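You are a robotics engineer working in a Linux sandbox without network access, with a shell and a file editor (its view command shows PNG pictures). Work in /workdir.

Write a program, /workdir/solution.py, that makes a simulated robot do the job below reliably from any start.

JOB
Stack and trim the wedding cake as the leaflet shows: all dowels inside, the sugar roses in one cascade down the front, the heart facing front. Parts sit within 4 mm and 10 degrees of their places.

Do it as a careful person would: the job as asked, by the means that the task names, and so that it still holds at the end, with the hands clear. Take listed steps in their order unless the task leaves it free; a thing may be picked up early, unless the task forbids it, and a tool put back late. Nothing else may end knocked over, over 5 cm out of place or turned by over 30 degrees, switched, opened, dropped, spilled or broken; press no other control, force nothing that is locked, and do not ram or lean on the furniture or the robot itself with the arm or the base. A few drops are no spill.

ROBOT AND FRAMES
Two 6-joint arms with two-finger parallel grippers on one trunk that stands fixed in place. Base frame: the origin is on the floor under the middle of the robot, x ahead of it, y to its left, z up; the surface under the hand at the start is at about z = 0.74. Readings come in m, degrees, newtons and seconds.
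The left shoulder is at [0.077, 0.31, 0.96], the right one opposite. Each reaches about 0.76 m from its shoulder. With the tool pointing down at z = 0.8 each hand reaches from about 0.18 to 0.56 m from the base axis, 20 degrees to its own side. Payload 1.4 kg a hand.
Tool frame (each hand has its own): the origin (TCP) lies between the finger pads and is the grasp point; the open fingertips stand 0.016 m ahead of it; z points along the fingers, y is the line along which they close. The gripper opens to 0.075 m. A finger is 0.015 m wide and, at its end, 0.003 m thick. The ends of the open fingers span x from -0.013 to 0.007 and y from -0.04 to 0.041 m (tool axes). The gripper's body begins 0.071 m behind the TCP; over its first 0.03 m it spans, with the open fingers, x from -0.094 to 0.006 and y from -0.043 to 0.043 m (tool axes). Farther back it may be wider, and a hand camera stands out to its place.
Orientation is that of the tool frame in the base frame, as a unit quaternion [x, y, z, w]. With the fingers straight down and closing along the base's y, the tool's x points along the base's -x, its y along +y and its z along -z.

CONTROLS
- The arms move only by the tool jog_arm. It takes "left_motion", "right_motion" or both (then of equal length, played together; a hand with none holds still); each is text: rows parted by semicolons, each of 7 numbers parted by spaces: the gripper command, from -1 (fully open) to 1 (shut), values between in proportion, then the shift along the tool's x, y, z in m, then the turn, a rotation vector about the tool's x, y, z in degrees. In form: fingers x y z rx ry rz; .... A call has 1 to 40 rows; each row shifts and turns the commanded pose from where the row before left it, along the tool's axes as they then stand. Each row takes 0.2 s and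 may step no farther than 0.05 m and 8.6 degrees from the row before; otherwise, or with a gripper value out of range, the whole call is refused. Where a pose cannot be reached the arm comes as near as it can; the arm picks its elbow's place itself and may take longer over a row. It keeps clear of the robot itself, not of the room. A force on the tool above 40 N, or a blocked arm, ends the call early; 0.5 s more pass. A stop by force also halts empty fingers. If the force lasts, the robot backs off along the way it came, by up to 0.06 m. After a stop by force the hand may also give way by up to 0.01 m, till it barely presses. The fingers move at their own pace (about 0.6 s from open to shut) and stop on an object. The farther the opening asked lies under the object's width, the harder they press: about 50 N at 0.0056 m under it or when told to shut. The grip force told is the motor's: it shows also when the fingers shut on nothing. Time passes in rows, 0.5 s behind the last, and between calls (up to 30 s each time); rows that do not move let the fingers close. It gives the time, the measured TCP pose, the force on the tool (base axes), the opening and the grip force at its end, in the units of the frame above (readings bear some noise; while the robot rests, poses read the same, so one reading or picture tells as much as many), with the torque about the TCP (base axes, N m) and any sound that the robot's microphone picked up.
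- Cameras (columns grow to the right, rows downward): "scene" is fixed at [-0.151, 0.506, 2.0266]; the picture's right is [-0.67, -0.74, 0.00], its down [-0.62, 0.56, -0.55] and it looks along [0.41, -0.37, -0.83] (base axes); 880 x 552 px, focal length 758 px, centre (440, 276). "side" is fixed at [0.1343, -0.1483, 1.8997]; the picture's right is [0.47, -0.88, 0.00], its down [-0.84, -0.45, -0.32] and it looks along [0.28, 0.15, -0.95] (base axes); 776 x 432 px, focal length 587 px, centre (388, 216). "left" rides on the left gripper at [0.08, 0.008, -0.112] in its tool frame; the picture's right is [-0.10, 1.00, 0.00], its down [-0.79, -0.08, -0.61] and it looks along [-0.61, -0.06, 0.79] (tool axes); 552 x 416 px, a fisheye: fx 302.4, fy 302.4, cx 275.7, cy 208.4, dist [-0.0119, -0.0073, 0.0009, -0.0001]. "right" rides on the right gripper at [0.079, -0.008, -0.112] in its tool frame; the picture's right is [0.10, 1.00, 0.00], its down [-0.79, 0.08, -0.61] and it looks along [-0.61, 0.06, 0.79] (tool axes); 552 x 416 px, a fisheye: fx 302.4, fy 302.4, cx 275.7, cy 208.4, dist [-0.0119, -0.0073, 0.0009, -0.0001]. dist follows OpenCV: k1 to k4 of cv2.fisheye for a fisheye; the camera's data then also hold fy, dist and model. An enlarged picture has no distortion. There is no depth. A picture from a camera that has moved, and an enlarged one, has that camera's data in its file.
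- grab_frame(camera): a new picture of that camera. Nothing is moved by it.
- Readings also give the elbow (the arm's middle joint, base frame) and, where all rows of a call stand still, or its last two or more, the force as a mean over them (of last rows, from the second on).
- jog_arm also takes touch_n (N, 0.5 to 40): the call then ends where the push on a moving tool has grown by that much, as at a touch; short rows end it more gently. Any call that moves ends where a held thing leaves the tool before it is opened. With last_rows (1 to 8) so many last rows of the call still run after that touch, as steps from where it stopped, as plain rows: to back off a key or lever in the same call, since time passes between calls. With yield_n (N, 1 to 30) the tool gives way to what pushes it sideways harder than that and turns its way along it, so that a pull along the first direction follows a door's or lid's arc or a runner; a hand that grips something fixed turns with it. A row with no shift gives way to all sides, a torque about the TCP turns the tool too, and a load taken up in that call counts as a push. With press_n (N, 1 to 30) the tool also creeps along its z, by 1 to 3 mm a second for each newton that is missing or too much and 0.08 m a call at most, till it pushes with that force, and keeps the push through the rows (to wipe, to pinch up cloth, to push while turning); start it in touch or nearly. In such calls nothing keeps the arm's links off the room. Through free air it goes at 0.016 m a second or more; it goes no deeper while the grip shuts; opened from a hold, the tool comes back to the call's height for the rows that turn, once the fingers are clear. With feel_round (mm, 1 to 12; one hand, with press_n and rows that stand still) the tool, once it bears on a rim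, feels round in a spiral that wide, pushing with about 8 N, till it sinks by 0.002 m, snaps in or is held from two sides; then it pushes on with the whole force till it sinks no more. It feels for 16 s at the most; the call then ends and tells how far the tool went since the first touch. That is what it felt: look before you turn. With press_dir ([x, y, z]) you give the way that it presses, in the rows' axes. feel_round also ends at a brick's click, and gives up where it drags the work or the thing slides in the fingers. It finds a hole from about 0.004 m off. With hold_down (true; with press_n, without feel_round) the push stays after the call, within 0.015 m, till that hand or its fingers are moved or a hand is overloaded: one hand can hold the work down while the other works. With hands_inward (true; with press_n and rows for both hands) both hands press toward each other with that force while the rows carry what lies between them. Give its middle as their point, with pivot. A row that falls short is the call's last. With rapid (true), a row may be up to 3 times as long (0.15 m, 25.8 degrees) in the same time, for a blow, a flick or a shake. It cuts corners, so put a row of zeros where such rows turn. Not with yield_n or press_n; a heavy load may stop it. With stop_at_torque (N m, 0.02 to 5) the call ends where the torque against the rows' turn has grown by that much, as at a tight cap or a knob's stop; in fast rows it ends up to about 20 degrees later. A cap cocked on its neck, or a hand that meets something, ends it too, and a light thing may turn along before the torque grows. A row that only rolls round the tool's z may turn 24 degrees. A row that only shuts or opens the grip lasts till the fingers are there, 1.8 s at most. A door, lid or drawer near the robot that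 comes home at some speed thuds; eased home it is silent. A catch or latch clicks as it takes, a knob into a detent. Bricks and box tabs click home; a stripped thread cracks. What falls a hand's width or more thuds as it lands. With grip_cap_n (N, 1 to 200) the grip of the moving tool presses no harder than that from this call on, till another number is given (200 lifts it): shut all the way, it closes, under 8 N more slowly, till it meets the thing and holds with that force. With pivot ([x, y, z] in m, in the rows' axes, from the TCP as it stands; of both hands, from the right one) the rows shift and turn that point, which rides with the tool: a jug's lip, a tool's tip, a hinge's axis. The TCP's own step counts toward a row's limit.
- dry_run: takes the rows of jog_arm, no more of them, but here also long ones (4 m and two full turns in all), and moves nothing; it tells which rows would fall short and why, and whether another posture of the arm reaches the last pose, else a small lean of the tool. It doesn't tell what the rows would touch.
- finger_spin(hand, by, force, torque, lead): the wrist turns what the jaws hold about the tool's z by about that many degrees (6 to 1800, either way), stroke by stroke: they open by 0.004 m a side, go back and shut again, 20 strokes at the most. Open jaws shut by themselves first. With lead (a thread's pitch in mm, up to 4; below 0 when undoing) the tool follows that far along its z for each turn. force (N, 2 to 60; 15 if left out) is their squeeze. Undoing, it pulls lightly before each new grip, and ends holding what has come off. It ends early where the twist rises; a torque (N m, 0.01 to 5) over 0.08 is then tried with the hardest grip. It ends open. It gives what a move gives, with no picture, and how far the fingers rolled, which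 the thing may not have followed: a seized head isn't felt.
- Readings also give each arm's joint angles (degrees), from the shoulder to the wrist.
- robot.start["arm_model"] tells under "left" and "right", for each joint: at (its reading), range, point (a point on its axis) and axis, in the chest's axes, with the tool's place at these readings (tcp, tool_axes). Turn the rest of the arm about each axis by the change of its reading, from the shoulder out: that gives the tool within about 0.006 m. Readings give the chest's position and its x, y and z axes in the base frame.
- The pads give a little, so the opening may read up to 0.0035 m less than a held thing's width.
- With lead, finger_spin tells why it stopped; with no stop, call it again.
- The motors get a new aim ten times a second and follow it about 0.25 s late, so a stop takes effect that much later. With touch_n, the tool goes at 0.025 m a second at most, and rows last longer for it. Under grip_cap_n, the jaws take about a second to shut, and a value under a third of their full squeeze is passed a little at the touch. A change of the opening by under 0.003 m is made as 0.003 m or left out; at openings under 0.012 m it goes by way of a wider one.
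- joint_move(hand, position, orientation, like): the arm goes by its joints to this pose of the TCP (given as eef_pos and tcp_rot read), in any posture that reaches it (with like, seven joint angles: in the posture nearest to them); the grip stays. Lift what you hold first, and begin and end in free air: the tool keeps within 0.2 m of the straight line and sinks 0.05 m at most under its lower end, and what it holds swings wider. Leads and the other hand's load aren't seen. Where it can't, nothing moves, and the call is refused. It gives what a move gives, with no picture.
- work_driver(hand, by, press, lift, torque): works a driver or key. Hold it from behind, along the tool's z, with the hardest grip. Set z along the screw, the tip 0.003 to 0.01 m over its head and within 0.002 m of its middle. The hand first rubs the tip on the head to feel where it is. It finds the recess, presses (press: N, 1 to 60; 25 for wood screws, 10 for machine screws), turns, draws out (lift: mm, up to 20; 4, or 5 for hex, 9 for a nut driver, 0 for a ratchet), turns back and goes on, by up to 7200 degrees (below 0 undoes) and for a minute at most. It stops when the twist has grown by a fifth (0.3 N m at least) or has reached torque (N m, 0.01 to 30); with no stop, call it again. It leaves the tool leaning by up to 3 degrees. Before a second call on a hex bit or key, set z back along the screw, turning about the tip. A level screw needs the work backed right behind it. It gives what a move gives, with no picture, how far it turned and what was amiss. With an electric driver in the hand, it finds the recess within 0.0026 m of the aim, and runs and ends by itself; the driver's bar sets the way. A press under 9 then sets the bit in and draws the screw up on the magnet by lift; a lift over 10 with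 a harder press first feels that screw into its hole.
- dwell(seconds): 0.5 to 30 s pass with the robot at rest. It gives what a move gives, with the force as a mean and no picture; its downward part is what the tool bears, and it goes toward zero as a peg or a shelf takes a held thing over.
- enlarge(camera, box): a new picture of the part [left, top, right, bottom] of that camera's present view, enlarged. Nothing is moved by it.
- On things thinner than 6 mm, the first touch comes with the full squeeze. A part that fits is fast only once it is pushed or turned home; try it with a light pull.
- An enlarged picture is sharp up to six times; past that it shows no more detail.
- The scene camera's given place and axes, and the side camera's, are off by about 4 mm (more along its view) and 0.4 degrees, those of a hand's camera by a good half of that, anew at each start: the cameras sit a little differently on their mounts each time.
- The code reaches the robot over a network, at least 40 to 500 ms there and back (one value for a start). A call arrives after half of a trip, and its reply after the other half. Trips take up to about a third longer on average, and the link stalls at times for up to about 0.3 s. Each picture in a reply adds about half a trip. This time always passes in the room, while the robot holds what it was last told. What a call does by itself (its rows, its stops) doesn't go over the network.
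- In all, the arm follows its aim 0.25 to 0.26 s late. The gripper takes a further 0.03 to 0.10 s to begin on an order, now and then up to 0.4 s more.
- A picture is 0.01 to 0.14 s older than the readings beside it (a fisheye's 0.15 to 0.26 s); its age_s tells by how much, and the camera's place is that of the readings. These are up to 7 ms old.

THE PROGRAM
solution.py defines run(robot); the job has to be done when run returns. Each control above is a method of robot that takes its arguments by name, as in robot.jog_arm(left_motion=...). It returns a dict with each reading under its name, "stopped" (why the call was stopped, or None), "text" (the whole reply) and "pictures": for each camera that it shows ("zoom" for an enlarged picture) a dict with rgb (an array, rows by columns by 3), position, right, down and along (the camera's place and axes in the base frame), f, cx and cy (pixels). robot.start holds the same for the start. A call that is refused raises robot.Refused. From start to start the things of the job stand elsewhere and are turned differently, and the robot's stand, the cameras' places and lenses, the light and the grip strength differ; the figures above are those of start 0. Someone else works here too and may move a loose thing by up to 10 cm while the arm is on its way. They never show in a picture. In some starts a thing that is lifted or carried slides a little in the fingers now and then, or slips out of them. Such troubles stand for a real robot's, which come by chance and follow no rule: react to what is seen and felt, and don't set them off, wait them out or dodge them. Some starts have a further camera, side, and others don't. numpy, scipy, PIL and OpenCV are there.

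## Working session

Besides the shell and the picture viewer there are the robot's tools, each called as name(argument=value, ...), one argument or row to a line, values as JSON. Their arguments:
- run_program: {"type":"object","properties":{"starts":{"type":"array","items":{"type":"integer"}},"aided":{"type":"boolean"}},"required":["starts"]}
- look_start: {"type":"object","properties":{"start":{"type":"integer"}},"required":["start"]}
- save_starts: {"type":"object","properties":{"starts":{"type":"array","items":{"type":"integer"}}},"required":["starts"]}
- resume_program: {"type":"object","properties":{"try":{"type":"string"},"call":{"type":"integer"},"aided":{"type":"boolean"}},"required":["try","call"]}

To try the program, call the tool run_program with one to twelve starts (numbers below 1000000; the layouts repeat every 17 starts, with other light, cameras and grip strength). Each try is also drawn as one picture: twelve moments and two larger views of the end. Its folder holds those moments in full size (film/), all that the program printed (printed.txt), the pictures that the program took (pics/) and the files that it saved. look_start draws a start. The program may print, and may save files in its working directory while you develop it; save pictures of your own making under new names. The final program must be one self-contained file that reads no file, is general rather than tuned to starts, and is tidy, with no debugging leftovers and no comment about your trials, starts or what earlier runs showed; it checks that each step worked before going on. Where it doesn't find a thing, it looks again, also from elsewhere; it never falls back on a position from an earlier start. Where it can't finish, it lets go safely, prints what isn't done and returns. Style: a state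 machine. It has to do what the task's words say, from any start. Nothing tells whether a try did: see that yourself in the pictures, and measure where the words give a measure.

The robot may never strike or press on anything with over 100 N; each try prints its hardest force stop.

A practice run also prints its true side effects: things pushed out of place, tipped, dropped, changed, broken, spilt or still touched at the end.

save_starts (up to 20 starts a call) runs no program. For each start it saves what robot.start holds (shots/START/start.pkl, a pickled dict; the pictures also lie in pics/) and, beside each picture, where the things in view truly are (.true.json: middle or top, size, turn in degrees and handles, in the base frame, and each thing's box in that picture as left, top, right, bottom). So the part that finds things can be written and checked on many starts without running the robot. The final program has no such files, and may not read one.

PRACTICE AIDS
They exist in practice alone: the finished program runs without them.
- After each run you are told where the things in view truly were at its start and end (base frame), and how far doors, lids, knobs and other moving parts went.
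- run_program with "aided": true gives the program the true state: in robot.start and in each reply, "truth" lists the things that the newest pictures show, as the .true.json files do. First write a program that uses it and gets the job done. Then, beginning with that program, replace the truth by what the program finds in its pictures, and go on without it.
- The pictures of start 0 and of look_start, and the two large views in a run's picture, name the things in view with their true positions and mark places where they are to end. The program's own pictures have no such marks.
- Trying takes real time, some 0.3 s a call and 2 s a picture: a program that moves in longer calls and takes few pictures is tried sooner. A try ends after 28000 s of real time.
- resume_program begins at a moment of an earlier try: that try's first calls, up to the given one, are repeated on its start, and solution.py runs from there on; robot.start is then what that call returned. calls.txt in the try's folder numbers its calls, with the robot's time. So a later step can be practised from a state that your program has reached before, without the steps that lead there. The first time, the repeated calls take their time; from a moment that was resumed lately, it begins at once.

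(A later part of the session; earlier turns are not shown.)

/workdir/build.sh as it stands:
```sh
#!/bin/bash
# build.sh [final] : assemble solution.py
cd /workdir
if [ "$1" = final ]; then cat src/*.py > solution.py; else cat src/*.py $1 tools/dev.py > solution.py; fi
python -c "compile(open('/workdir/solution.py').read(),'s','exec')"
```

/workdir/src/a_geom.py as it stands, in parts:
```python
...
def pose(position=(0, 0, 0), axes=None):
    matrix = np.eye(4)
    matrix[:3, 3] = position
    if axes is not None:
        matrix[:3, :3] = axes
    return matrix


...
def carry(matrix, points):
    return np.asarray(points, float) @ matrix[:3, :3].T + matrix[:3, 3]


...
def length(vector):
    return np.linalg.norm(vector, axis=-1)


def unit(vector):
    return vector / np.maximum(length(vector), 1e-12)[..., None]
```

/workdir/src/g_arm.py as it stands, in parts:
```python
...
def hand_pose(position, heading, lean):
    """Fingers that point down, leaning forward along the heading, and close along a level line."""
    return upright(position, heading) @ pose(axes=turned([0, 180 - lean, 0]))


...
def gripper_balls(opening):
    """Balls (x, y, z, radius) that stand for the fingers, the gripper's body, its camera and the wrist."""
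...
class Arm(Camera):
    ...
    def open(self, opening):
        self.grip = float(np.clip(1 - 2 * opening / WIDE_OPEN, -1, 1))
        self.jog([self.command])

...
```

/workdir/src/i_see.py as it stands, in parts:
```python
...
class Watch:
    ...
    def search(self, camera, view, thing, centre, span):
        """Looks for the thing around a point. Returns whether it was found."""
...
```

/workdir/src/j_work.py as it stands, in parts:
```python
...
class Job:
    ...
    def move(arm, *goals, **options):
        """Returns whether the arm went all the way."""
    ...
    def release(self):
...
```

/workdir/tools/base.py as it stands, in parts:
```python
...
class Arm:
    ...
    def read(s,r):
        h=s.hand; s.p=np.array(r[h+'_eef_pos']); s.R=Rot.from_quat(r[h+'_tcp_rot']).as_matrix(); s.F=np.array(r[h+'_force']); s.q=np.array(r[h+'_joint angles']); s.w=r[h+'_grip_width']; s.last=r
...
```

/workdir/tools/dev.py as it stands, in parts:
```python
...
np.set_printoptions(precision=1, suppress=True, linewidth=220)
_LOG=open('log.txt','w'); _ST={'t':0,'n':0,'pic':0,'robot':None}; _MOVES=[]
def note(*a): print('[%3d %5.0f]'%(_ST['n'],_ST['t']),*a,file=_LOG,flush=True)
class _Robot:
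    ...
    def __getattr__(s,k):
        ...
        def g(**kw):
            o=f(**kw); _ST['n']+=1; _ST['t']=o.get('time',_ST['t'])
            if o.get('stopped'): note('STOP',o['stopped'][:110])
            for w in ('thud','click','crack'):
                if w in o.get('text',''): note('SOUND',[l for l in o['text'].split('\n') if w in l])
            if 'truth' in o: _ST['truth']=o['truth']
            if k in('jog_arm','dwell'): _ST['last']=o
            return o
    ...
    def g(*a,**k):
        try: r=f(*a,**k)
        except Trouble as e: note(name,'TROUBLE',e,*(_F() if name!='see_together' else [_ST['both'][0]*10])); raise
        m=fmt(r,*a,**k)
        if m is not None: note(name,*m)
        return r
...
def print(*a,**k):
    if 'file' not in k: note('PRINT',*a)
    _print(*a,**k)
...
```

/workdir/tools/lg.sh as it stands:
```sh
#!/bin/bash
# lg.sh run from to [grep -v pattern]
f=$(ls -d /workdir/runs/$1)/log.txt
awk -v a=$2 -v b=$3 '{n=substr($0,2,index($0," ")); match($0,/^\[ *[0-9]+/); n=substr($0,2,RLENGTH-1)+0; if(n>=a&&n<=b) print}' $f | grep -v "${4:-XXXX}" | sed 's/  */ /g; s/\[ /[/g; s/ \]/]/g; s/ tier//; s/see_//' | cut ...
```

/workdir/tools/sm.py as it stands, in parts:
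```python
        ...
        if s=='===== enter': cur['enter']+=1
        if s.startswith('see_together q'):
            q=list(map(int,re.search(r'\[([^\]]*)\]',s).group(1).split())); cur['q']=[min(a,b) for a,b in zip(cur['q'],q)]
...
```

```bash
cd /workdir && W=135 tools/lg.sh 031_start102 574 640 "=====\|grasp miss" | sed 's/together //' | sed -n 12,70p; python tools/ov.py 031_start102 4 380 597-601 604-605 607-608 610-611 627-631
```

```text
[585 721] go right 1 [593. -291.6 797.] [4.3 44.] err [-1.1 0.1 -5.4] 0.5 w 43.6
[586 721] register right flower block q 0.84 [-0. 0.2 0.] [0.1 0. 0.]
[587 723] go right 1 [593. -291.6 797.] [4.3 44.] err [3.9 11.9 2.5] 1.4 w 43.6
[588 723] register right flower block q 0.84 [0.3 0.6 0.1] [-0.1 -0. 0.1]
[589 725] go right 1 [593. -291.6 797.] [4.3 44.] err [-1.6 -1.3 -2.] 0.5 w 43.6
[590 725] register right flower block q 0.84 [-0.2 -0.6 -0.1] [-0. -0. -0.1]
[591 727] close right w 29.1 13.0
[592 729] go right 1 [591.6 -293.3 824.9] [4.4 43.9] err [0.9 0.1 -0.1] 0.1 w 29.1 F [-0.4 0.3 -2.2]
[593 734] go right 6 [340.9 -124.9 937.8] [0.1 43.9] err [-4.3 -40.1 -31.9] 2.4 w 29.1
[594 734] locate right large q 0.28 [-5. -1. 2.9] [-0.7 0.4 -1.3] at [450.4 -104.6 850.] -0.0 corr [-2.6 -1.6 3.8] [-0.3 -1.9 -0.4]
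[596 740] go left 1 [323.2 48.1 953.9] [-80. 45.] err [-1.8 2.1 0.3] 0.3 w 74.7
[597 740] locate left large q 0.43 [2.6 -3.9 -1.6] [3. -1.8 0.8] at [450.4 -104.6 850.] -0.0 corr [-5.1 -6.9 4.7] [-2.4 -1.5 0.2]
[599 740] SEEK [7.2 8.2 5.9 6.5] [7.3 8.1 6.2 6.5]
[599 740] q [71 81 59 65] sq 1.000 off [-6.9 -1.4 43.2] lean 44.4 H [-0. 0. -0.1]
[599 740] miss [-19. -53.2 12.7] tilt 3.0 yaw -1.6
[600 746] go right 6 [355.6 -110.9 905.2] [-0.1 44.4] err [-10.5 -15.3 -9.6] 3.0 w 29.1
[602 746] SEEK [8.5 8.1 6.7 4.7] [8.6 8.2 7.1 5.8]
[602 746] q [85 81 70 57] sq 1.000 off [-3.5 -0.7 42.4] lean 39.3 H [-0.3 0.1 0.2]
[602 746] miss [-8.6 -16.7 3.3] tilt 6.4 yaw 2.1
[604 746] q [73 68 82 87] sq 1.000 off [-4.6 -0.7 42.8] lean 39.9 H [-0.1 -0. -0.3]
[604 746] miss [-9.1 -15.5 3.2] tilt 5.6 yaw 1.5
[605 750] go right 1 [357.9 -110.6 896.8] [0.2 39.9] err [4. -9.6 -0.3] 2.6 w 29.1
[607 750] q [69 64 77 86] sq 1.000 off [-5.4 -0.8 43.] lean 39.8 H [0.1 -0.1 0.]
[607 750] miss [5. -8.7 3.4] tilt 1.2 yaw -2.7
[608 753] go right 1 [357.1 -110.5 897.] [0.4 39.8] err [-4.1 0.9 0.6] 2.0 w 29.0
[610 753] q [58 62 78 87] sq 1.000 off [-5.8 -0.8 42.8] lean 39.7 H [-0. 0.1 -0.2]
[610 753] miss [-3. -0.2 4.4] tilt 1.2 yaw 1.1
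[611 755] go right 1 [356.2 -109.9 896.7] [1.6 40.4] err [2.4 -0.5 1.5] 0.5 w 29.0
[613 755] q [63 62 72 91] sq 1.000 off [-6.6 -0.9 43.4] lean 39.4 H [-0.2 0.1 -0.2]
[613 755] miss [3. -0.1 5.6] tilt 1.4 yaw 0.7
[614 758] go right 1 [354.9 -110.1 897.2] [1.3 40.6] err [-4.6 -3.7 5.] 1.3 w 29.0
[616 758] q [66 67 76 87] sq 1.000 off [-6.6 -0.9 43.4] lean 39.4 H [-0.1 0.2 -0.1]
[616 758] miss [-4.4 -2.9 9.] tilt 2.0 yaw 0.3
[617 760] go right 1 [354.5 -110.8 897.2] [1.1 41.3] err [1.3 -1.9 -1.6] 0.6 w 29.0
[619 760] q [70 59 75 87] sq 1.000 off [-6.8 -0.9 43.4] lean 39.1 H [0. 0. 0.1]
[619 760] miss [0.8 -2.1 2.9] tilt 1.7 yaw 0.2
[620 762] go right 1 [354.4 -110.7 897.1] [1.1 40.8] err [-1.8 1.1 0.1] 0.2 w 29.0
[622 762] q [67 63 79 88] sq 1.000 off [-6.8 -0.9 43.2] lean 39.4 H [0.1 0. -0.2]
[622 762] miss [-1.9 1.4 3.9] tilt 1.3 yaw -0.4
[623 765] go right 1 [354.8 -110.7 897.1] [0.7 40.7] err [0.1 -0. -0.2] 0.2 w 29.0
[625 765] q [66 59 80 91] sq 1.000 off [-6.8 -0.9 43.2] lean 39.4 H [-0.1 -0.1 0.]
[625 765] miss [0.3 0.1 4.1] tilt 1.5 yaw -0.3
[626 768] go right 1 [354.7 -110.8 885.] [0.9 40.7] err [0.6 0. -0.4] 0.2 w 29.0 F [0. 0.8 2.8]
[628 768] q [62 64 73 89] sq 1.000 off [-6.8 -1. 43.] lean 40.4 H [0.1 0.1 0.1]
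[628 768] miss [-0.4 0.6 -8.] tilt 0.8 yaw -0.4
[629 770] go right 1 [355.5 -111. 874.9] [0.9 40.7] err [-0.1 0.9 -2.9] 0.7 w 29.0 F [-1.5 0.7 1.7]
[631 770] SEEK [6.7 7.9 6.4 2.2] [6.4 7.9 2. 1.1]
[631 770] TROUBLE the blue rose is not seen over the cake [6.7 7.9 6.4 2.2]
[631 770] PRINT In step 'seat': the blue rose is not seen over the cake.
[632 773] go right 1 [355.3 -110.1 902.] [1.1 40.1] err [-1.6 -0.5 1.7] 0.3 w 29.0 F [-2.7 -2. -4.1]
[633 775] go right 1 [341.6 -124.7 938.] [1.3 40.4] err [-2.6 -6.2 2.5] 0.7 w 29.0
[634 775] locate right large q 0.79 [10.2 -0.4 -5.7] [-0.1 0.5 -0.4] at [450.4 -104.6 850.] -0.0 corr [-3.3 -0.1 2.3] [0.1 -2. -0.5]
[636 778] go left 1 [323.2 48.1 953.9] [-80. 45.] err [-0.1 -0.4 0.4] 0.3 w 74.7
[637 778] locate left large q 0.43 [4.3 -5. -0.5] [1.2 -2.6 0.6] at [450.4 -104.6 850.] -0.0 corr [-5. -7.2 4.4] [-2.5 -1.7 0.]
[639 778] SEEK [7.7 8.1 8. 4.8] [7.6 8.1 7.6 4.9]
[639 778] q [76 80 80 47] sq 1.000 off [-6.7 -0.9 42.9] lean 41.4 H [-0. -0.1 0.3]
[639 778] miss [-15.3 -20.8 46.7] tilt 0.5 yaw 0.7
[640 781] go right 1 [355.8 -110.5 904.9] [1.3 41.3] err [-0.8 2.8 0.6] 0.5 w 29.0
```

View /workdir/my/m1.png

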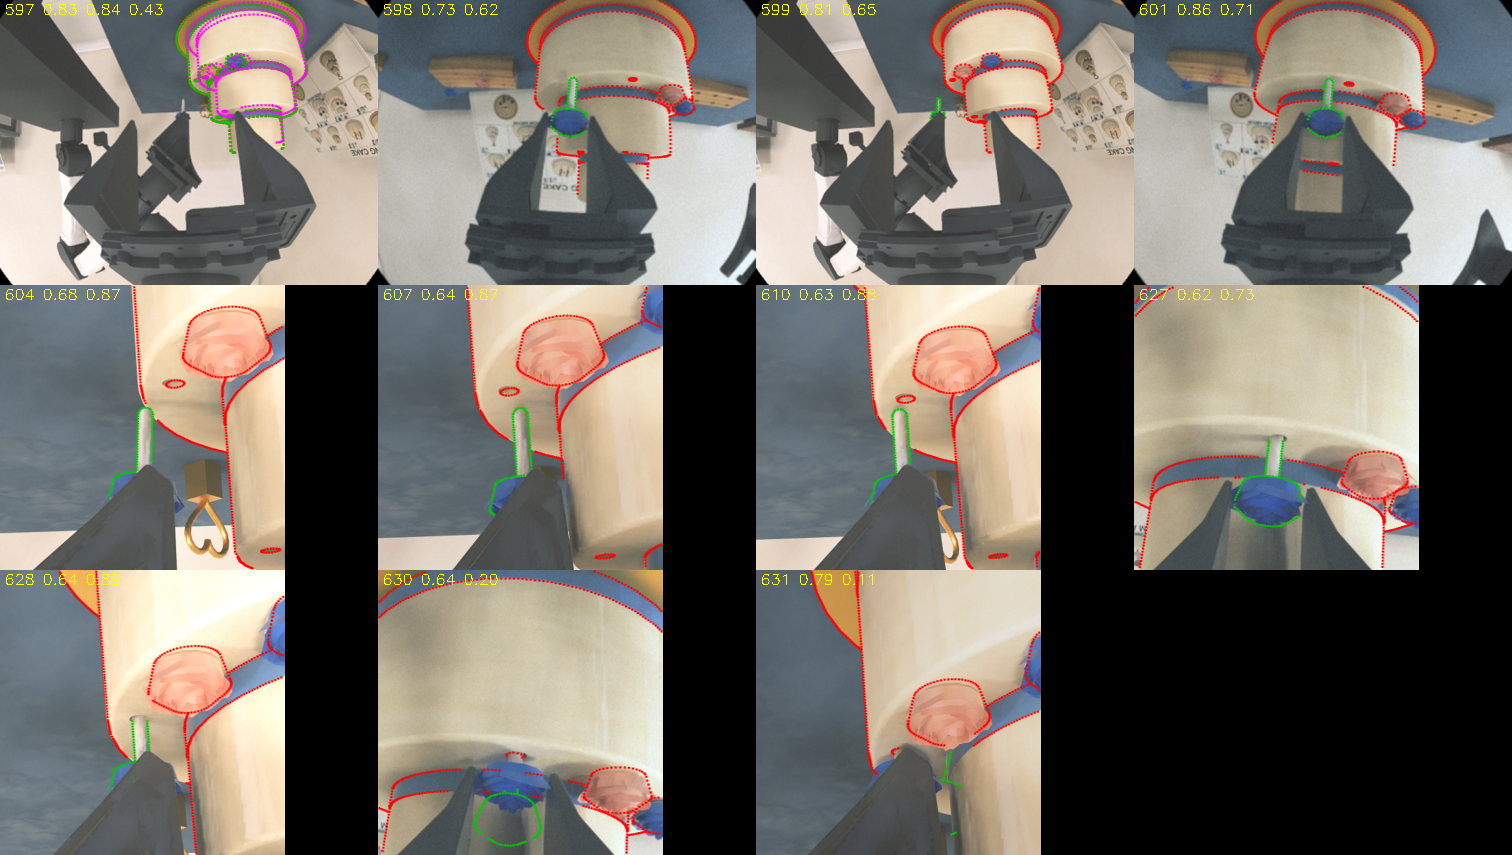

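```bash
cd /workdir && cat > tools/mv.py <<'E'
import sys,pickle,glob,numpy as np
np.set_printoptions(precision=1,suppress=True,linewidth=200)
M=pickle.load(open(glob.glob('/workdir/runs/'+sys.argv[1])[0]+'/moves.pkl','rb'))
f=lambda a:' '.join('%.1f'%x for x in a); g=lambda a:' '.join('%.0f'%x for x in a)
for name,n,q0,goal,cmd,rd,parts,free,r,load,root in M:
    if name==sys.argv[2] and int(sys.argv[3])<=n<=int(sys.argv[4]) and abs(rd-goal).max()>float(sys.argv[5]): print(n,'q',g(goal),'| lead',f(cmd-goal),'| err',f(rd-goal),'' if free else 'C',r or '')
E
python tools/mv.py 031_start102 right 380 612 0.8
```

```text
412 q -9 4 124 23 -1 2 | lead -0.1 -1.4 -1.1 0.1 0.1 -0.0 | err -0.1 -0.4 -0.4 0.9 0.0 0.0 C 
461 q 52 31 68 84 -39 93 | lead 0.2 -0.7 1.1 -0.4 -0.3 0.2 | err -0.2 0.1 1.3 -0.4 -0.2 -0.3  
471 q 48 35 57 86 -39 88 | lead -0.2 -0.7 -1.2 1.4 0.2 -0.3 | err -0.2 0.4 -0.8 0.9 0.0 -0.4 C 
495 q 48 35 65 77 -39 88 | lead 0.5 -0.9 0.7 -0.8 0.3 0.4 | err -0.1 -0.2 0.8 -0.6 0.0 0.2  
517 q 55 37 59 87 -39 96 | lead 0.5 0.9 -1.0 1.0 0.3 0.3 | err -5.7 -0.4 6.5 -10.3 0.0 -7.1  
520 q -5 37 82 18 -2 1 | lead 2.0 1.2 -2.4 4.7 0.3 2.5 | err -1.2 9.2 -13.2 5.6 3.3 0.9  
523 q -5 40 83 15 -1 2 | lead 5.0 -5.3 6.8 0.7 -2.4 4.9 | err 1.2 3.9 -3.4 -0.4 1.1 2.5  
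525 q -5 42 84 11 -1 2 | lead 2.4 -8.3 9.2 1.0 -3.2 0.9 | err -0.6 1.6 -1.0 1.6 0.5 -0.3  
527 q -5 43 84 10 -1 2 | lead 4.4 -9.5 9.9 -0.1 -3.5 3.3 | err 0.7 0.5 0.1 0.3 -0.0 1.4  
532 q -5 39 83 15 -1 2 | lead 2.9 -9.9 6.4 3.1 -3.4 1.3 | err -0.0 0.1 -1.5 1.2 -0.2 0.1 C 
533 q 51 12 92 61 -40 67 | lead 3.9 -8.7 9.8 -0.0 -3.5 2.3 | err -4.6 -10.8 16.7 -14.1 -0.4 -8.6  
540 q 49 17 94 52 -41 63 | lead 7.1 -1.1 -1.9 9.9 -3.3 4.8 | err -0.6 -3.1 5.1 -3.8 -1.1 -4.9  
545 q 49 18 93 52 -39 64 | lead 7.6 1.0 -5.8 12.9 -2.2 10.3 | err 0.3 -1.2 2.4 -1.4 -1.1 0.7  
548 q 49 18 94 52 -41 65 | lead 7.6 1.9 -7.4 13.8 -2.1 9.8 | err 0.4 -0.4 0.9 -0.4 -0.3 0.2  
551 q 48 18 92 53 -39 63 | lead 5.0 2.2 -8.0 14.1 -1.4 8.0 | err -1.2 0.2 -0.5 1.4 0.6 -0.5  
554 q 48 20 90 56 -38 64 | lead 7.3 2.0 -7.7 13.1 -2.1 9.7 | err 0.3 -0.2 0.1 -0.1 -0.1 0.9  
557 q 48 19 90 56 -38 65 | lead 5.8 -1.3 -6.4 12.8 -1.9 8.3 | err -0.7 -2.1 0.4 0.2 -0.0 -0.1  
566 q 48 20 93 52 -39 66 | lead 7.1 1.9 -6.5 12.4 -2.0 8.9 | err 0.0 -0.2 -0.6 1.0 -0.1 -0.0 C 
573 q 53 16 87 66 -40 71 | lead 7.1 0.1 -7.5 12.8 -2.0 9.0 | err -0.1 -2.4 2.3 -1.0 -0.9 -0.2  
576 q 1 38 80 19 1 -2 | lead 6.3 2.9 -7.4 12.8 -1.1 8.4 | err 2.6 9.9 -17.1 13.4 1.7 6.4  
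579 q 1 41 81 16 2 -1 | lead 4.5 -4.1 4.5 3.4 -2.3 3.9 | err 1.1 3.5 -5.1 3.3 0.4 2.2  
581 q 0 43 82 12 2 -1 | lead 3.7 -6.8 8.1 1.1 -2.9 2.4 | err 0.4 1.6 -1.5 1.8 0.2 0.9  
587 q 0 44 83 11 2 -1 | lead 5.5 -8.8 5.8 3.3 -3.6 1.4 | err 1.2 0.6 -2.1 1.9 0.2 -0.0  
593 q 41 -7 114 39 -27 34 | lead 4.7 -7.1 9.2 -0.1 -4.0 4.9 | err -6.2 -5.5 13.7 -12.6 3.0 -4.9  
600 q 42 1 115 31 -27 33 | lead 9.0 -3.3 -0.7 9.0 -6.0 4.9 | err -0.0 -2.7 5.7 -3.6 -0.9 -3.1  
605 q 40 4 112 34 -24 33 | lead 6.2 -1.4 -4.6 11.5 -3.5 9.6 | err -1.7 -0.5 0.7 -0.4 -0.1 1.0  
608 q 40 4 111 35 -24 33 | lead 9.8 -1.0 -5.1 11.7 -5.4 6.7 | err 1.1 -0.5 0.6 -0.1 -1.1 -1.0  
```

```bash
cd /workdir && grep -E "^ *(513|514|515|516|517|518|519|520) " runs/031_start102/calls.txt | cut -c1-330; W=170 tools/lg.sh 031_start102 509 522 "====="; ls runs/031_start102; grep -rhl "commanded pose is now" runs/*/printed.txt runs/*/log.txt 2>/dev/null | head -3
```

```text
513 625.5 s jog_arm
514 625.8 s enlarge
515 626.1 s enlarge
516 627.7 s jog_arm
517 628.8 s jog_arm
518 629.1 s enlarge
519 633.7 s jog_arm
520 640.2 s jog_arm
[509 620] together q [81 86 83 88] sq 1.000 off [-4.2 0.1 43.6] lean 40.3 H [0.1 -0.1 0.1]
[509 620] miss [-0.2 0.8 3.7] tilt 0.4 yaw 0.2
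[510 623] go right 1 [398.3 -28.7 885.6] [-39.8 40.2] err [-0.7 0.2 0.4] 0.3 w 29.7 F [0. 0.8 1.1]
[512 623] together q [78 93 78 86] sq 1.000 off [-4.2 0.2 43.6] lean 40.5 H [-0.1 0.1 0.]
[512 623] miss [-0.5 0.2 -7.4] tilt 0.4 yaw 0.2
[513 626] go right 1 [398.3 -28.9 875.6] [-39.8 40.2] err [0. 0.2 0.1] 0.1 w 29.7 F [-0.6 0.6 1.7]
[515 626] together q [77 92 69 75] sq 1.000 off [-4.7 0.2 43.9] lean 40.7 H [0. 0.1 0.4]
[515 626] miss [-0.1 -0.4 -17.9] tilt 0.6 yaw 0.7
[517 629] go right 1 [360. 1.9 910.2] [-39.4 40.1] err [32. -27.4 -25.6] 0.4 w 37.7
[518 629] heights [4.1 6.4 2.8 2.4 1.6 1.6 1.1 2.3] best 0.64 at 2.2 yaw -0.0
[518 629] plan pink rose True right 1.4 [-6.4 44.] -20
[519 634] go left 1 [270. 440. 1040.] [-25. 15.] err [1.9 0.9 0.3] 0.2 w 74.7
[520 640] go right 6 [587. -350.7 839.] [-6.4 44.] err [33.1 -4.2 -17.1] 3.5 w 37.7
[521 640] locate right flower block q 0.45 [5.7 0.7 -2.7] [-2.6 0.9 0.7] at [565.5 -345.6 768.] -5.7 corr [-1.8 -1.3 3.5] [-0.2 -1.6 -1.2]
calls.txt
ck
film
film.png
fits.pkl
log.txt
moves.pkl
pics
printed.txt
solution.py
runs/011_start0/printed.txt
runs/011_start102/printed.txt
runs/011_start119/printed.txt
```

```bash
cd /workdir && python - <<'E'
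s=open('tools/dev.py').read()
s=s.replace("            if o.get('stopped')","            if k not in('enlarge','grab_frame'): print(_ST['n'],k,repr(o.get('stopped')),o.get('text','').replace('\\n',' // '),file=_TXT,flush=True)\n            if o.get('stopped')",1)
s=s.replace("_LOG=open(","_TXT=open('texts.txt','w'); _LOG=open(",1)
open('tools/dev.py','w').write(s)
E
cat > x/e3.py <<'E'
def experiment(job,R):
    job.release()
E
./build.sh x/e3.py; ls runs/031_start102/ck | sort -n | awk '$1+0>505 && $1+0<522' | tr '\n' ' '; echo /workdir/runs/031_start102/ck/515.pkl > resume.txt
```

```text
509.pkl 512.pkl 515.pkl 517.pkl 518.pkl 521.pkl 
```

resume_program(
  try="031_start102",
  call=515,
)

```text
start 102: the program ran to its end; ended at 629 s after 2 calls; force stops 0; side effects: none; picture: runs/032_start102/film.png
truly, at the start (base frame, m): long dowel middle [0.578, 0.251, 0.786], turned -82.0 degrees; long dowel middle [0.585, 0.202, 0.786], turned -82.0 degrees; long dowel middle [0.592, 0.152, 0.786], turned -82.0 degrees; long dowel middle [0.599, 0.103, 0.786], turned -82.0 degrees; medium cake tier middle [0.388, 0.21, 0.786], turned 90.0 degrees; short dowel middle [0.532, 0.219, 0.777], turned -82.0 degrees; short dowel middle [0.539, 0.17, 0.777], turned -82.0 degrees; short dowel middle [0.546, 0.12, 0.777], turned -82.0 degrees; small cake tier middle [0.375, -0.352, 0.78], turned -147.0 degrees; blue sugar rose middle [0.599, -0.29, 0.775], turned -96.0 degrees; pink sugar rose middle [0.592, -0.349, 0.775], turned -96.0 degrees; blue sugar rose middle [0.586, -0.409, 0.775], turned -96.0 degrees; pink sugar rose middle [0.542, -0.314, 0.775], turned -96.0 degrees; blue sugar rose middle [0.535, -0.373, 0.775], turned -96.0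 degrees; heart topper middle [0.457, -0.537, 0.78], turned 138.0 degrees; sugar flower block middle [0.565, -0.346, 0.754], turned -96.0 degrees
truly, at the end (base frame, m): long dowel middle [0.483, -0.132, 0.812], turned -135.0 degrees; long dowel middle [0.482, -0.068, 0.812], turned -117.0 degrees; long dowel middle [0.417, -0.133, 0.812], turned -122.0 degrees; long dowel middle [0.418, -0.067, 0.812], turned -108.0 degrees; medium cake tier middle [0.45, -0.1, 0.896], turned -89.0 degrees; short dowel middle [0.478, -0.098, 0.883], turned -105.0 degrees; short dowel middle [0.435, -0.074, 0.883], turned -135.0 degrees; short dowel middle [0.436, -0.125, 0.883], turned -48.0 degrees; small cake tier middle [0.45, -0.1, 0.952], turned -88.0 degrees; blue sugar rose middle [0.599, -0.29, 0.775], turned -96.0 degrees; pink sugar rose middle [0.592, -0.349, 0.775], turned -96.0 degrees; blue sugar rose middle [0.585, -0.409, 0.775], turned -96.0 degrees; pink sugar rose middle [0.542, -0.314, 0.775], turned -96.0 degrees; blue sugar rose middle [0.401, -0.027, 0.847], turned -130.0 degrees; heart topper middle [0.457, -0.537, 0.78], turned 138.0 degrees; large cake tier middle [0.45, -0.1, 0.81], turned -90.0 degrees
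```

```bash
cd /workdir && cat runs/032_start102/texts.txt | cut -c1-900; cat runs/032_start102/log.txt; grep -h -m2 -B1 -A1 "commanded pose is now" runs/011_start0/printed.txt | cut -c1-400
```

```text
516 jog_arm None time: 627.5 // left_eef_pos: [0.4217, 0.1332, 0.9532] // left_tcp_rot: [0.71, 0.587, -0.31, 0.233] // left_force: [3.5, -0.5, 0.1] // left_mean force: [4.08, -0.11, 0.17] // left_torque: [0.03, -0.01, -0.01] // left_grip_width: 0.0747 // left_finger_force: 0.0 // left_joint angles: [12.0, 27.8, 0.0, 80.2, 73.5, 44.4, -89.4] // left_elbow: [0.2001, 0.2699, 1.194] // right_eef_pos: [0.4005, -0.0293, 0.8766] // right_tcp_rot: [0.327, 0.884, -0.112, 0.315] // right_force: [-1.0, 0.3, 1.5] // right_mean force: [-1.02, -0.4, 1.45] // right_torque: [0.0, 0.04, -0.04] // right_grip_width: 0.0377 // right_finger_force: 0.0 // right_joint angles: [47.8, 37.0, 0.0, 81.3, 59.7, 129.0, 87.7] // right_elbow: [0.18, -0.1669, 1.1711] // right joints allow a turn about the tool's z of: [30.0, -40.0] // chest position: [-0.0001, -0.0001, 0.96] // chest axes: [[1.0, 0.0, 0.0], [0.0, 1.0, 0
517 jog_arm None time: 628.7 // left_eef_pos: [0.4217, 0.1332, 0.9532] // left_tcp_rot: [0.71, 0.587, -0.31, 0.233] // left_force: [4.8, -0.5, 0.5] // left_torque: [0.09, 0.04, -0.03] // left_grip_width: 0.0747 // left_finger_force: 0.0 // left_joint angles: [12.0, 27.8, 0.0, 80.2, 73.5, 44.4, -89.4] // left_elbow: [0.2001, 0.2699, 1.194] // right_eef_pos: [0.392, -0.0252, 0.8818] // right_tcp_rot: [0.323, 0.886, -0.114, 0.312] // right_force: [0.1, -1.6, -2.3] // right_torque: [0.02, -0.06, 0.07] // right_grip_width: 0.0377 // right_finger_force: 0.2 // right_joint angles: [49.0, 36.8, 0.0, 80.4, 62.1, 128.8, 88.9] // right_elbow: [0.177, -0.166, 1.171] // right hand out of reach, approached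 as far as the arm can: row 2 (row 2: the arm would meet the other arm; short by 0.003 m and 0.0 degrees) // right joints allow a turn about the tool's z of: [20.0, 0.0] // chest position: [-0.0001, 
[515     0] ===== release
[517   629]   go right 1 [360.    1.9 910.2] [-39.4  40.1] err [ 30.5 -28.3 -29.2] 0.6 w 37.7
[517   629] cpu 0
small cap 3| w 8.4 f 34.7 | w 6.0 f 4.6 | w 6.2 f 6.2 | w 6.2 f 6.0 | w 6.2 f 6.0 (np.float64(0.848), 0.816, 2)| w 6.2 f 6.1 (np.float64(0.8491), 0.817, 1)| w 6.2 f 5.9 
RESYNC stopped in row 12 (left hand): the held thing left the tool; the commanded pose is now the measured one [-0.0047  0.002  -0.005 ]
medium cap 3| w 10.6 f 3.4 | w 10.6 f 3.3 | w 10.6 f 3.2 | w 10.6 f 3.8 | w 0.0 f 28.4 (np.float64(0.8651), 0.786, 0)| w 0.0 f 29.3 (np.float64(0.8651), 0.786, 0)| w 0.0 f 29.2 
```

```bash
cd /workdir && cat > x/e3.py <<'E'
import re
def experiment(job,R):
    L,Rr=job.arms
    def probe(a,b,way,tag):
        d=a.command[:3,:3].T@unit(np.array(way,float))*0.005
        t=R.dry_run(**{a.name+'_motion':'; '.join(['%f %f %f %f 0 0 0'%(a.grip,*d)]*40)})['text']
        m=re.search(r'[Rr]ow (\d+)',t)
        if m and 'other arm' in t:
            k=int(m.group(1)); T=pose(unit(np.array(way,float))*0.005*k)@a.command
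            A=gripper_balls(a.opening); B=gripper_balls(b.opening); pa=carry(T,A[:,:3]); pb=carry(b.command,B[:,:3]); D=length(pa[:,None]-pb)-A[:,3:]-B[:,3]; i,j=np.unravel_index(D.argmin(),D.shape)
            note('R',tag,a.name,way,k,'gap %.0f'%(D.min()*1000),A[i]*1000,B[j]*1000)
        else: note('R',tag,a.name,way,t[:100].replace('\n',' '))
    def all_(tag):
        v=Rr.pose[:3,3]-L.pose[:3,3]; v=(unit(v)).round(1)
        for w in (v,v+[-.5,0,0],v+[0,0,.6]): probe(L,Rr,list(w),tag)
        probe(Rr,L,[-.5,1,.3],tag)
    all_('A')
    job.move(L,pose([0,.06,.03])@L.pose); L.open(0.0); all_('shut')
    L.open(0.075); job.move(L,hand_pose([.30,.2,1.0],-60,45)); all_('B')
    job.move(L,hand_pose([.30,.2,1.0],-30,45)); all_('C')
E
./build.sh x/e3.py
```

```text
(no output)
```

resume_program(
  try="031_start102",
  call=515,
)

```text
start 102: the program ran to its end; ended at 642 s after 21 calls; force stops 0; side effects: sugar rose is still touched; picture: runs/033_start102/film.png
truly, at the start (base frame, m): long dowel middle [0.578, 0.251, 0.786], turned -82.0 degrees; long dowel middle [0.585, 0.202, 0.786], turned -82.0 degrees; long dowel middle [0.592, 0.152, 0.786], turned -82.0 degrees; long dowel middle [0.599, 0.103, 0.786], turned -82.0 degrees; medium cake tier middle [0.388, 0.21, 0.786], turned 90.0 degrees; short dowel middle [0.532, 0.219, 0.777], turned -82.0 degrees; short dowel middle [0.539, 0.17, 0.777], turned -82.0 degrees; short dowel middle [0.546, 0.12, 0.777], turned -82.0 degrees; small cake tier middle [0.375, -0.352, 0.78], turned -147.0 degrees; blue sugar rose middle [0.599, -0.29, 0.775], turned -96.0 degrees; pink sugar rose middle [0.592, -0.349, 0.775], turned -96.0 degrees; blue sugar rose middle [0.586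, -0.409, 0.775], turned -96.0 degrees; pink sugar rose middle [0.542, -0.314, 0.775], turned -96.0 degrees; blue sugar rose middle [0.535, -0.373, 0.775], turned -96.0 degrees; heart topper middle [0.457, -0.537, 0.78], turned 138.0 degrees; sugar flower block middle [0.565, -0.346, 0.754], turned -96.0 degrees
truly, at the end (base frame, m): medium cake tier middle [0.45, -0.1, 0.896], turned -89.0 degrees; small cake tier middle [0.45, -0.1, 0.952], turned -88.0 degrees; blue sugar rose middle [0.599, -0.29, 0.775], turned -96.0 degrees; pink sugar rose middle [0.592, -0.349, 0.775], turned -96.0 degrees; blue sugar rose middle [0.585, -0.409, 0.775], turned -96.0 degrees; pink sugar rose middle [0.542, -0.314, 0.775], turned -96.0 degrees; blue sugar rose middle [0.402, -0.028, 0.854], turned -130.0 degrees; heart topper middle [0.457, -0.537, 0.78], turned 138.0 degrees; large cake tier middle [0.45, -0.1, 0.81], turned -90.0 degrees; dowel block middle [0.564, 0.174, 0.754], turned -82.0 degrees; sugar flower block middle [0.565, -0.346, 0.754], turned -96.0 degrees; leaflet middle [0.773, -0.201, 0.873], turned -81.0 degrees
```

```bash
cd /workdir && grep "\] R" runs/033_start102/log.txt | sed 's/np.float64//g; s/  */ /g' | cut -c10-170; grep -m1 dry_run runs/033_start102/texts.txt | cut -c1-500; sed -n 2p runs/032_start102/texts.txt | cut -c780-
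```

```text
 A left [(-0.1), (-0.9), (-0.4)] 5 gap 22 [-93. -48.4 -58. 0. ] [ -44. 0. -220. 52.]
 A left [(-0.6), (-0.9), (-0.4)] 6 gap 14 [-93. -48.4 -58. 0. ] [ -44. 0. -220. 52.]
 A left [(-0.1), (-0.9), (0.19999999999999996)] 7 gap 12 [-93. -48.4 -58. 0. ] [ -44. 0. -220. 52.]
 A right [-0.5, 1, 0.3] 5 gap 31 [ -44. 0. -220. 52.] [-93. -48.4 -58. 0. ]
 R shut left [(-0.1), (-0.9), (-0.4)] 18 gap 42 [-78. -32. -80. 18.] [ -44. 0. -220. 52.]
 R shut left [(-0.6), (-0.9), (-0.4)] 18 gap 32 [-93. -11. -58. 0.] [ -44. 0. -220. 52.]
 R shut left [(-0.1), (-0.9), (0.19999999999999996)] 21 gap 34 [-78. -32. -80. 18.] [ -44. 0. -220. 52.]
 R shut right [-0.5, 1, 0.3] right hand would fall short: row 24, 26, 28, 30, 32, 34, 36, 38, 40 (row 24: joint 4 at its end (1 i
 R B left [(0.4), (-0.8), (-0.4)] 28 gap -29 [-93. -48.4 -58. 0. ] [ -44. 0. -220. 52.]
 R B left [(-0.09999999999999998), (-0.8), (-0.4)] 35 gap -22 [-78. 32. -80. 18.] [ -44. 0. -220. 52.]
 R B left [(0.4), (-0.8), (0.19999999999999996)] 26 gap -29 [-40. -43.4 -22. 0. ] [ -44. 0. -220. 52.]
 R B right [-0.5, 1, 0.3] right hand would fall short: row 24, 25, 26, 27, 28, 29, 30, 31, 32, 33, 34, 35, 36, 37, 38, 39, 40 
 R C left [(0.4), (-0.8), (-0.4)] 22 gap -17 [-93. -48.4 -58. 0. ] [ -44. 0. -220. 52.]
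 R C left [(-0.09999999999999998), (-0.8), (-0.4)] every row is in reach
 R C left [(0.4), (-0.8), (0.19999999999999996)] 21 gap -16 [-40. -43.4 -22. 0. ] [ -44. 0. -220. 52.]
 R C right [-0.5, 1, 0.3] 18 gap -8 [ -44. 0. -220. 52.] [-93. -48.4 -58. 0. ]
516 dry_run None left hand would fall short: row 5, 6, 7, 8, 9, 10, 11, 12, 13, 14, 15, 16, 17, 18, 19, 20, 21, 22, 23, 24, 25, 26, 27, 28, 29, 30, 31, 32, 33, 34, 35, 36, 37, 38, 39, 40 (row 5: the arm would meet the other arm; short by 0.005 m and 0.0 degrees; no clear posture reaches the last pose from here)
by 0.003 m and 0.0 degrees) // right joints allow a turn about the tool's z of: [20.0, 0.0] // chest position: [-0.0001, -0.0001, 0.96] // chest axes: [[1.0, 0.0, 0.0], [0.0, 1.0, 0.0], [0.0, 0.0, 1.0]]
```

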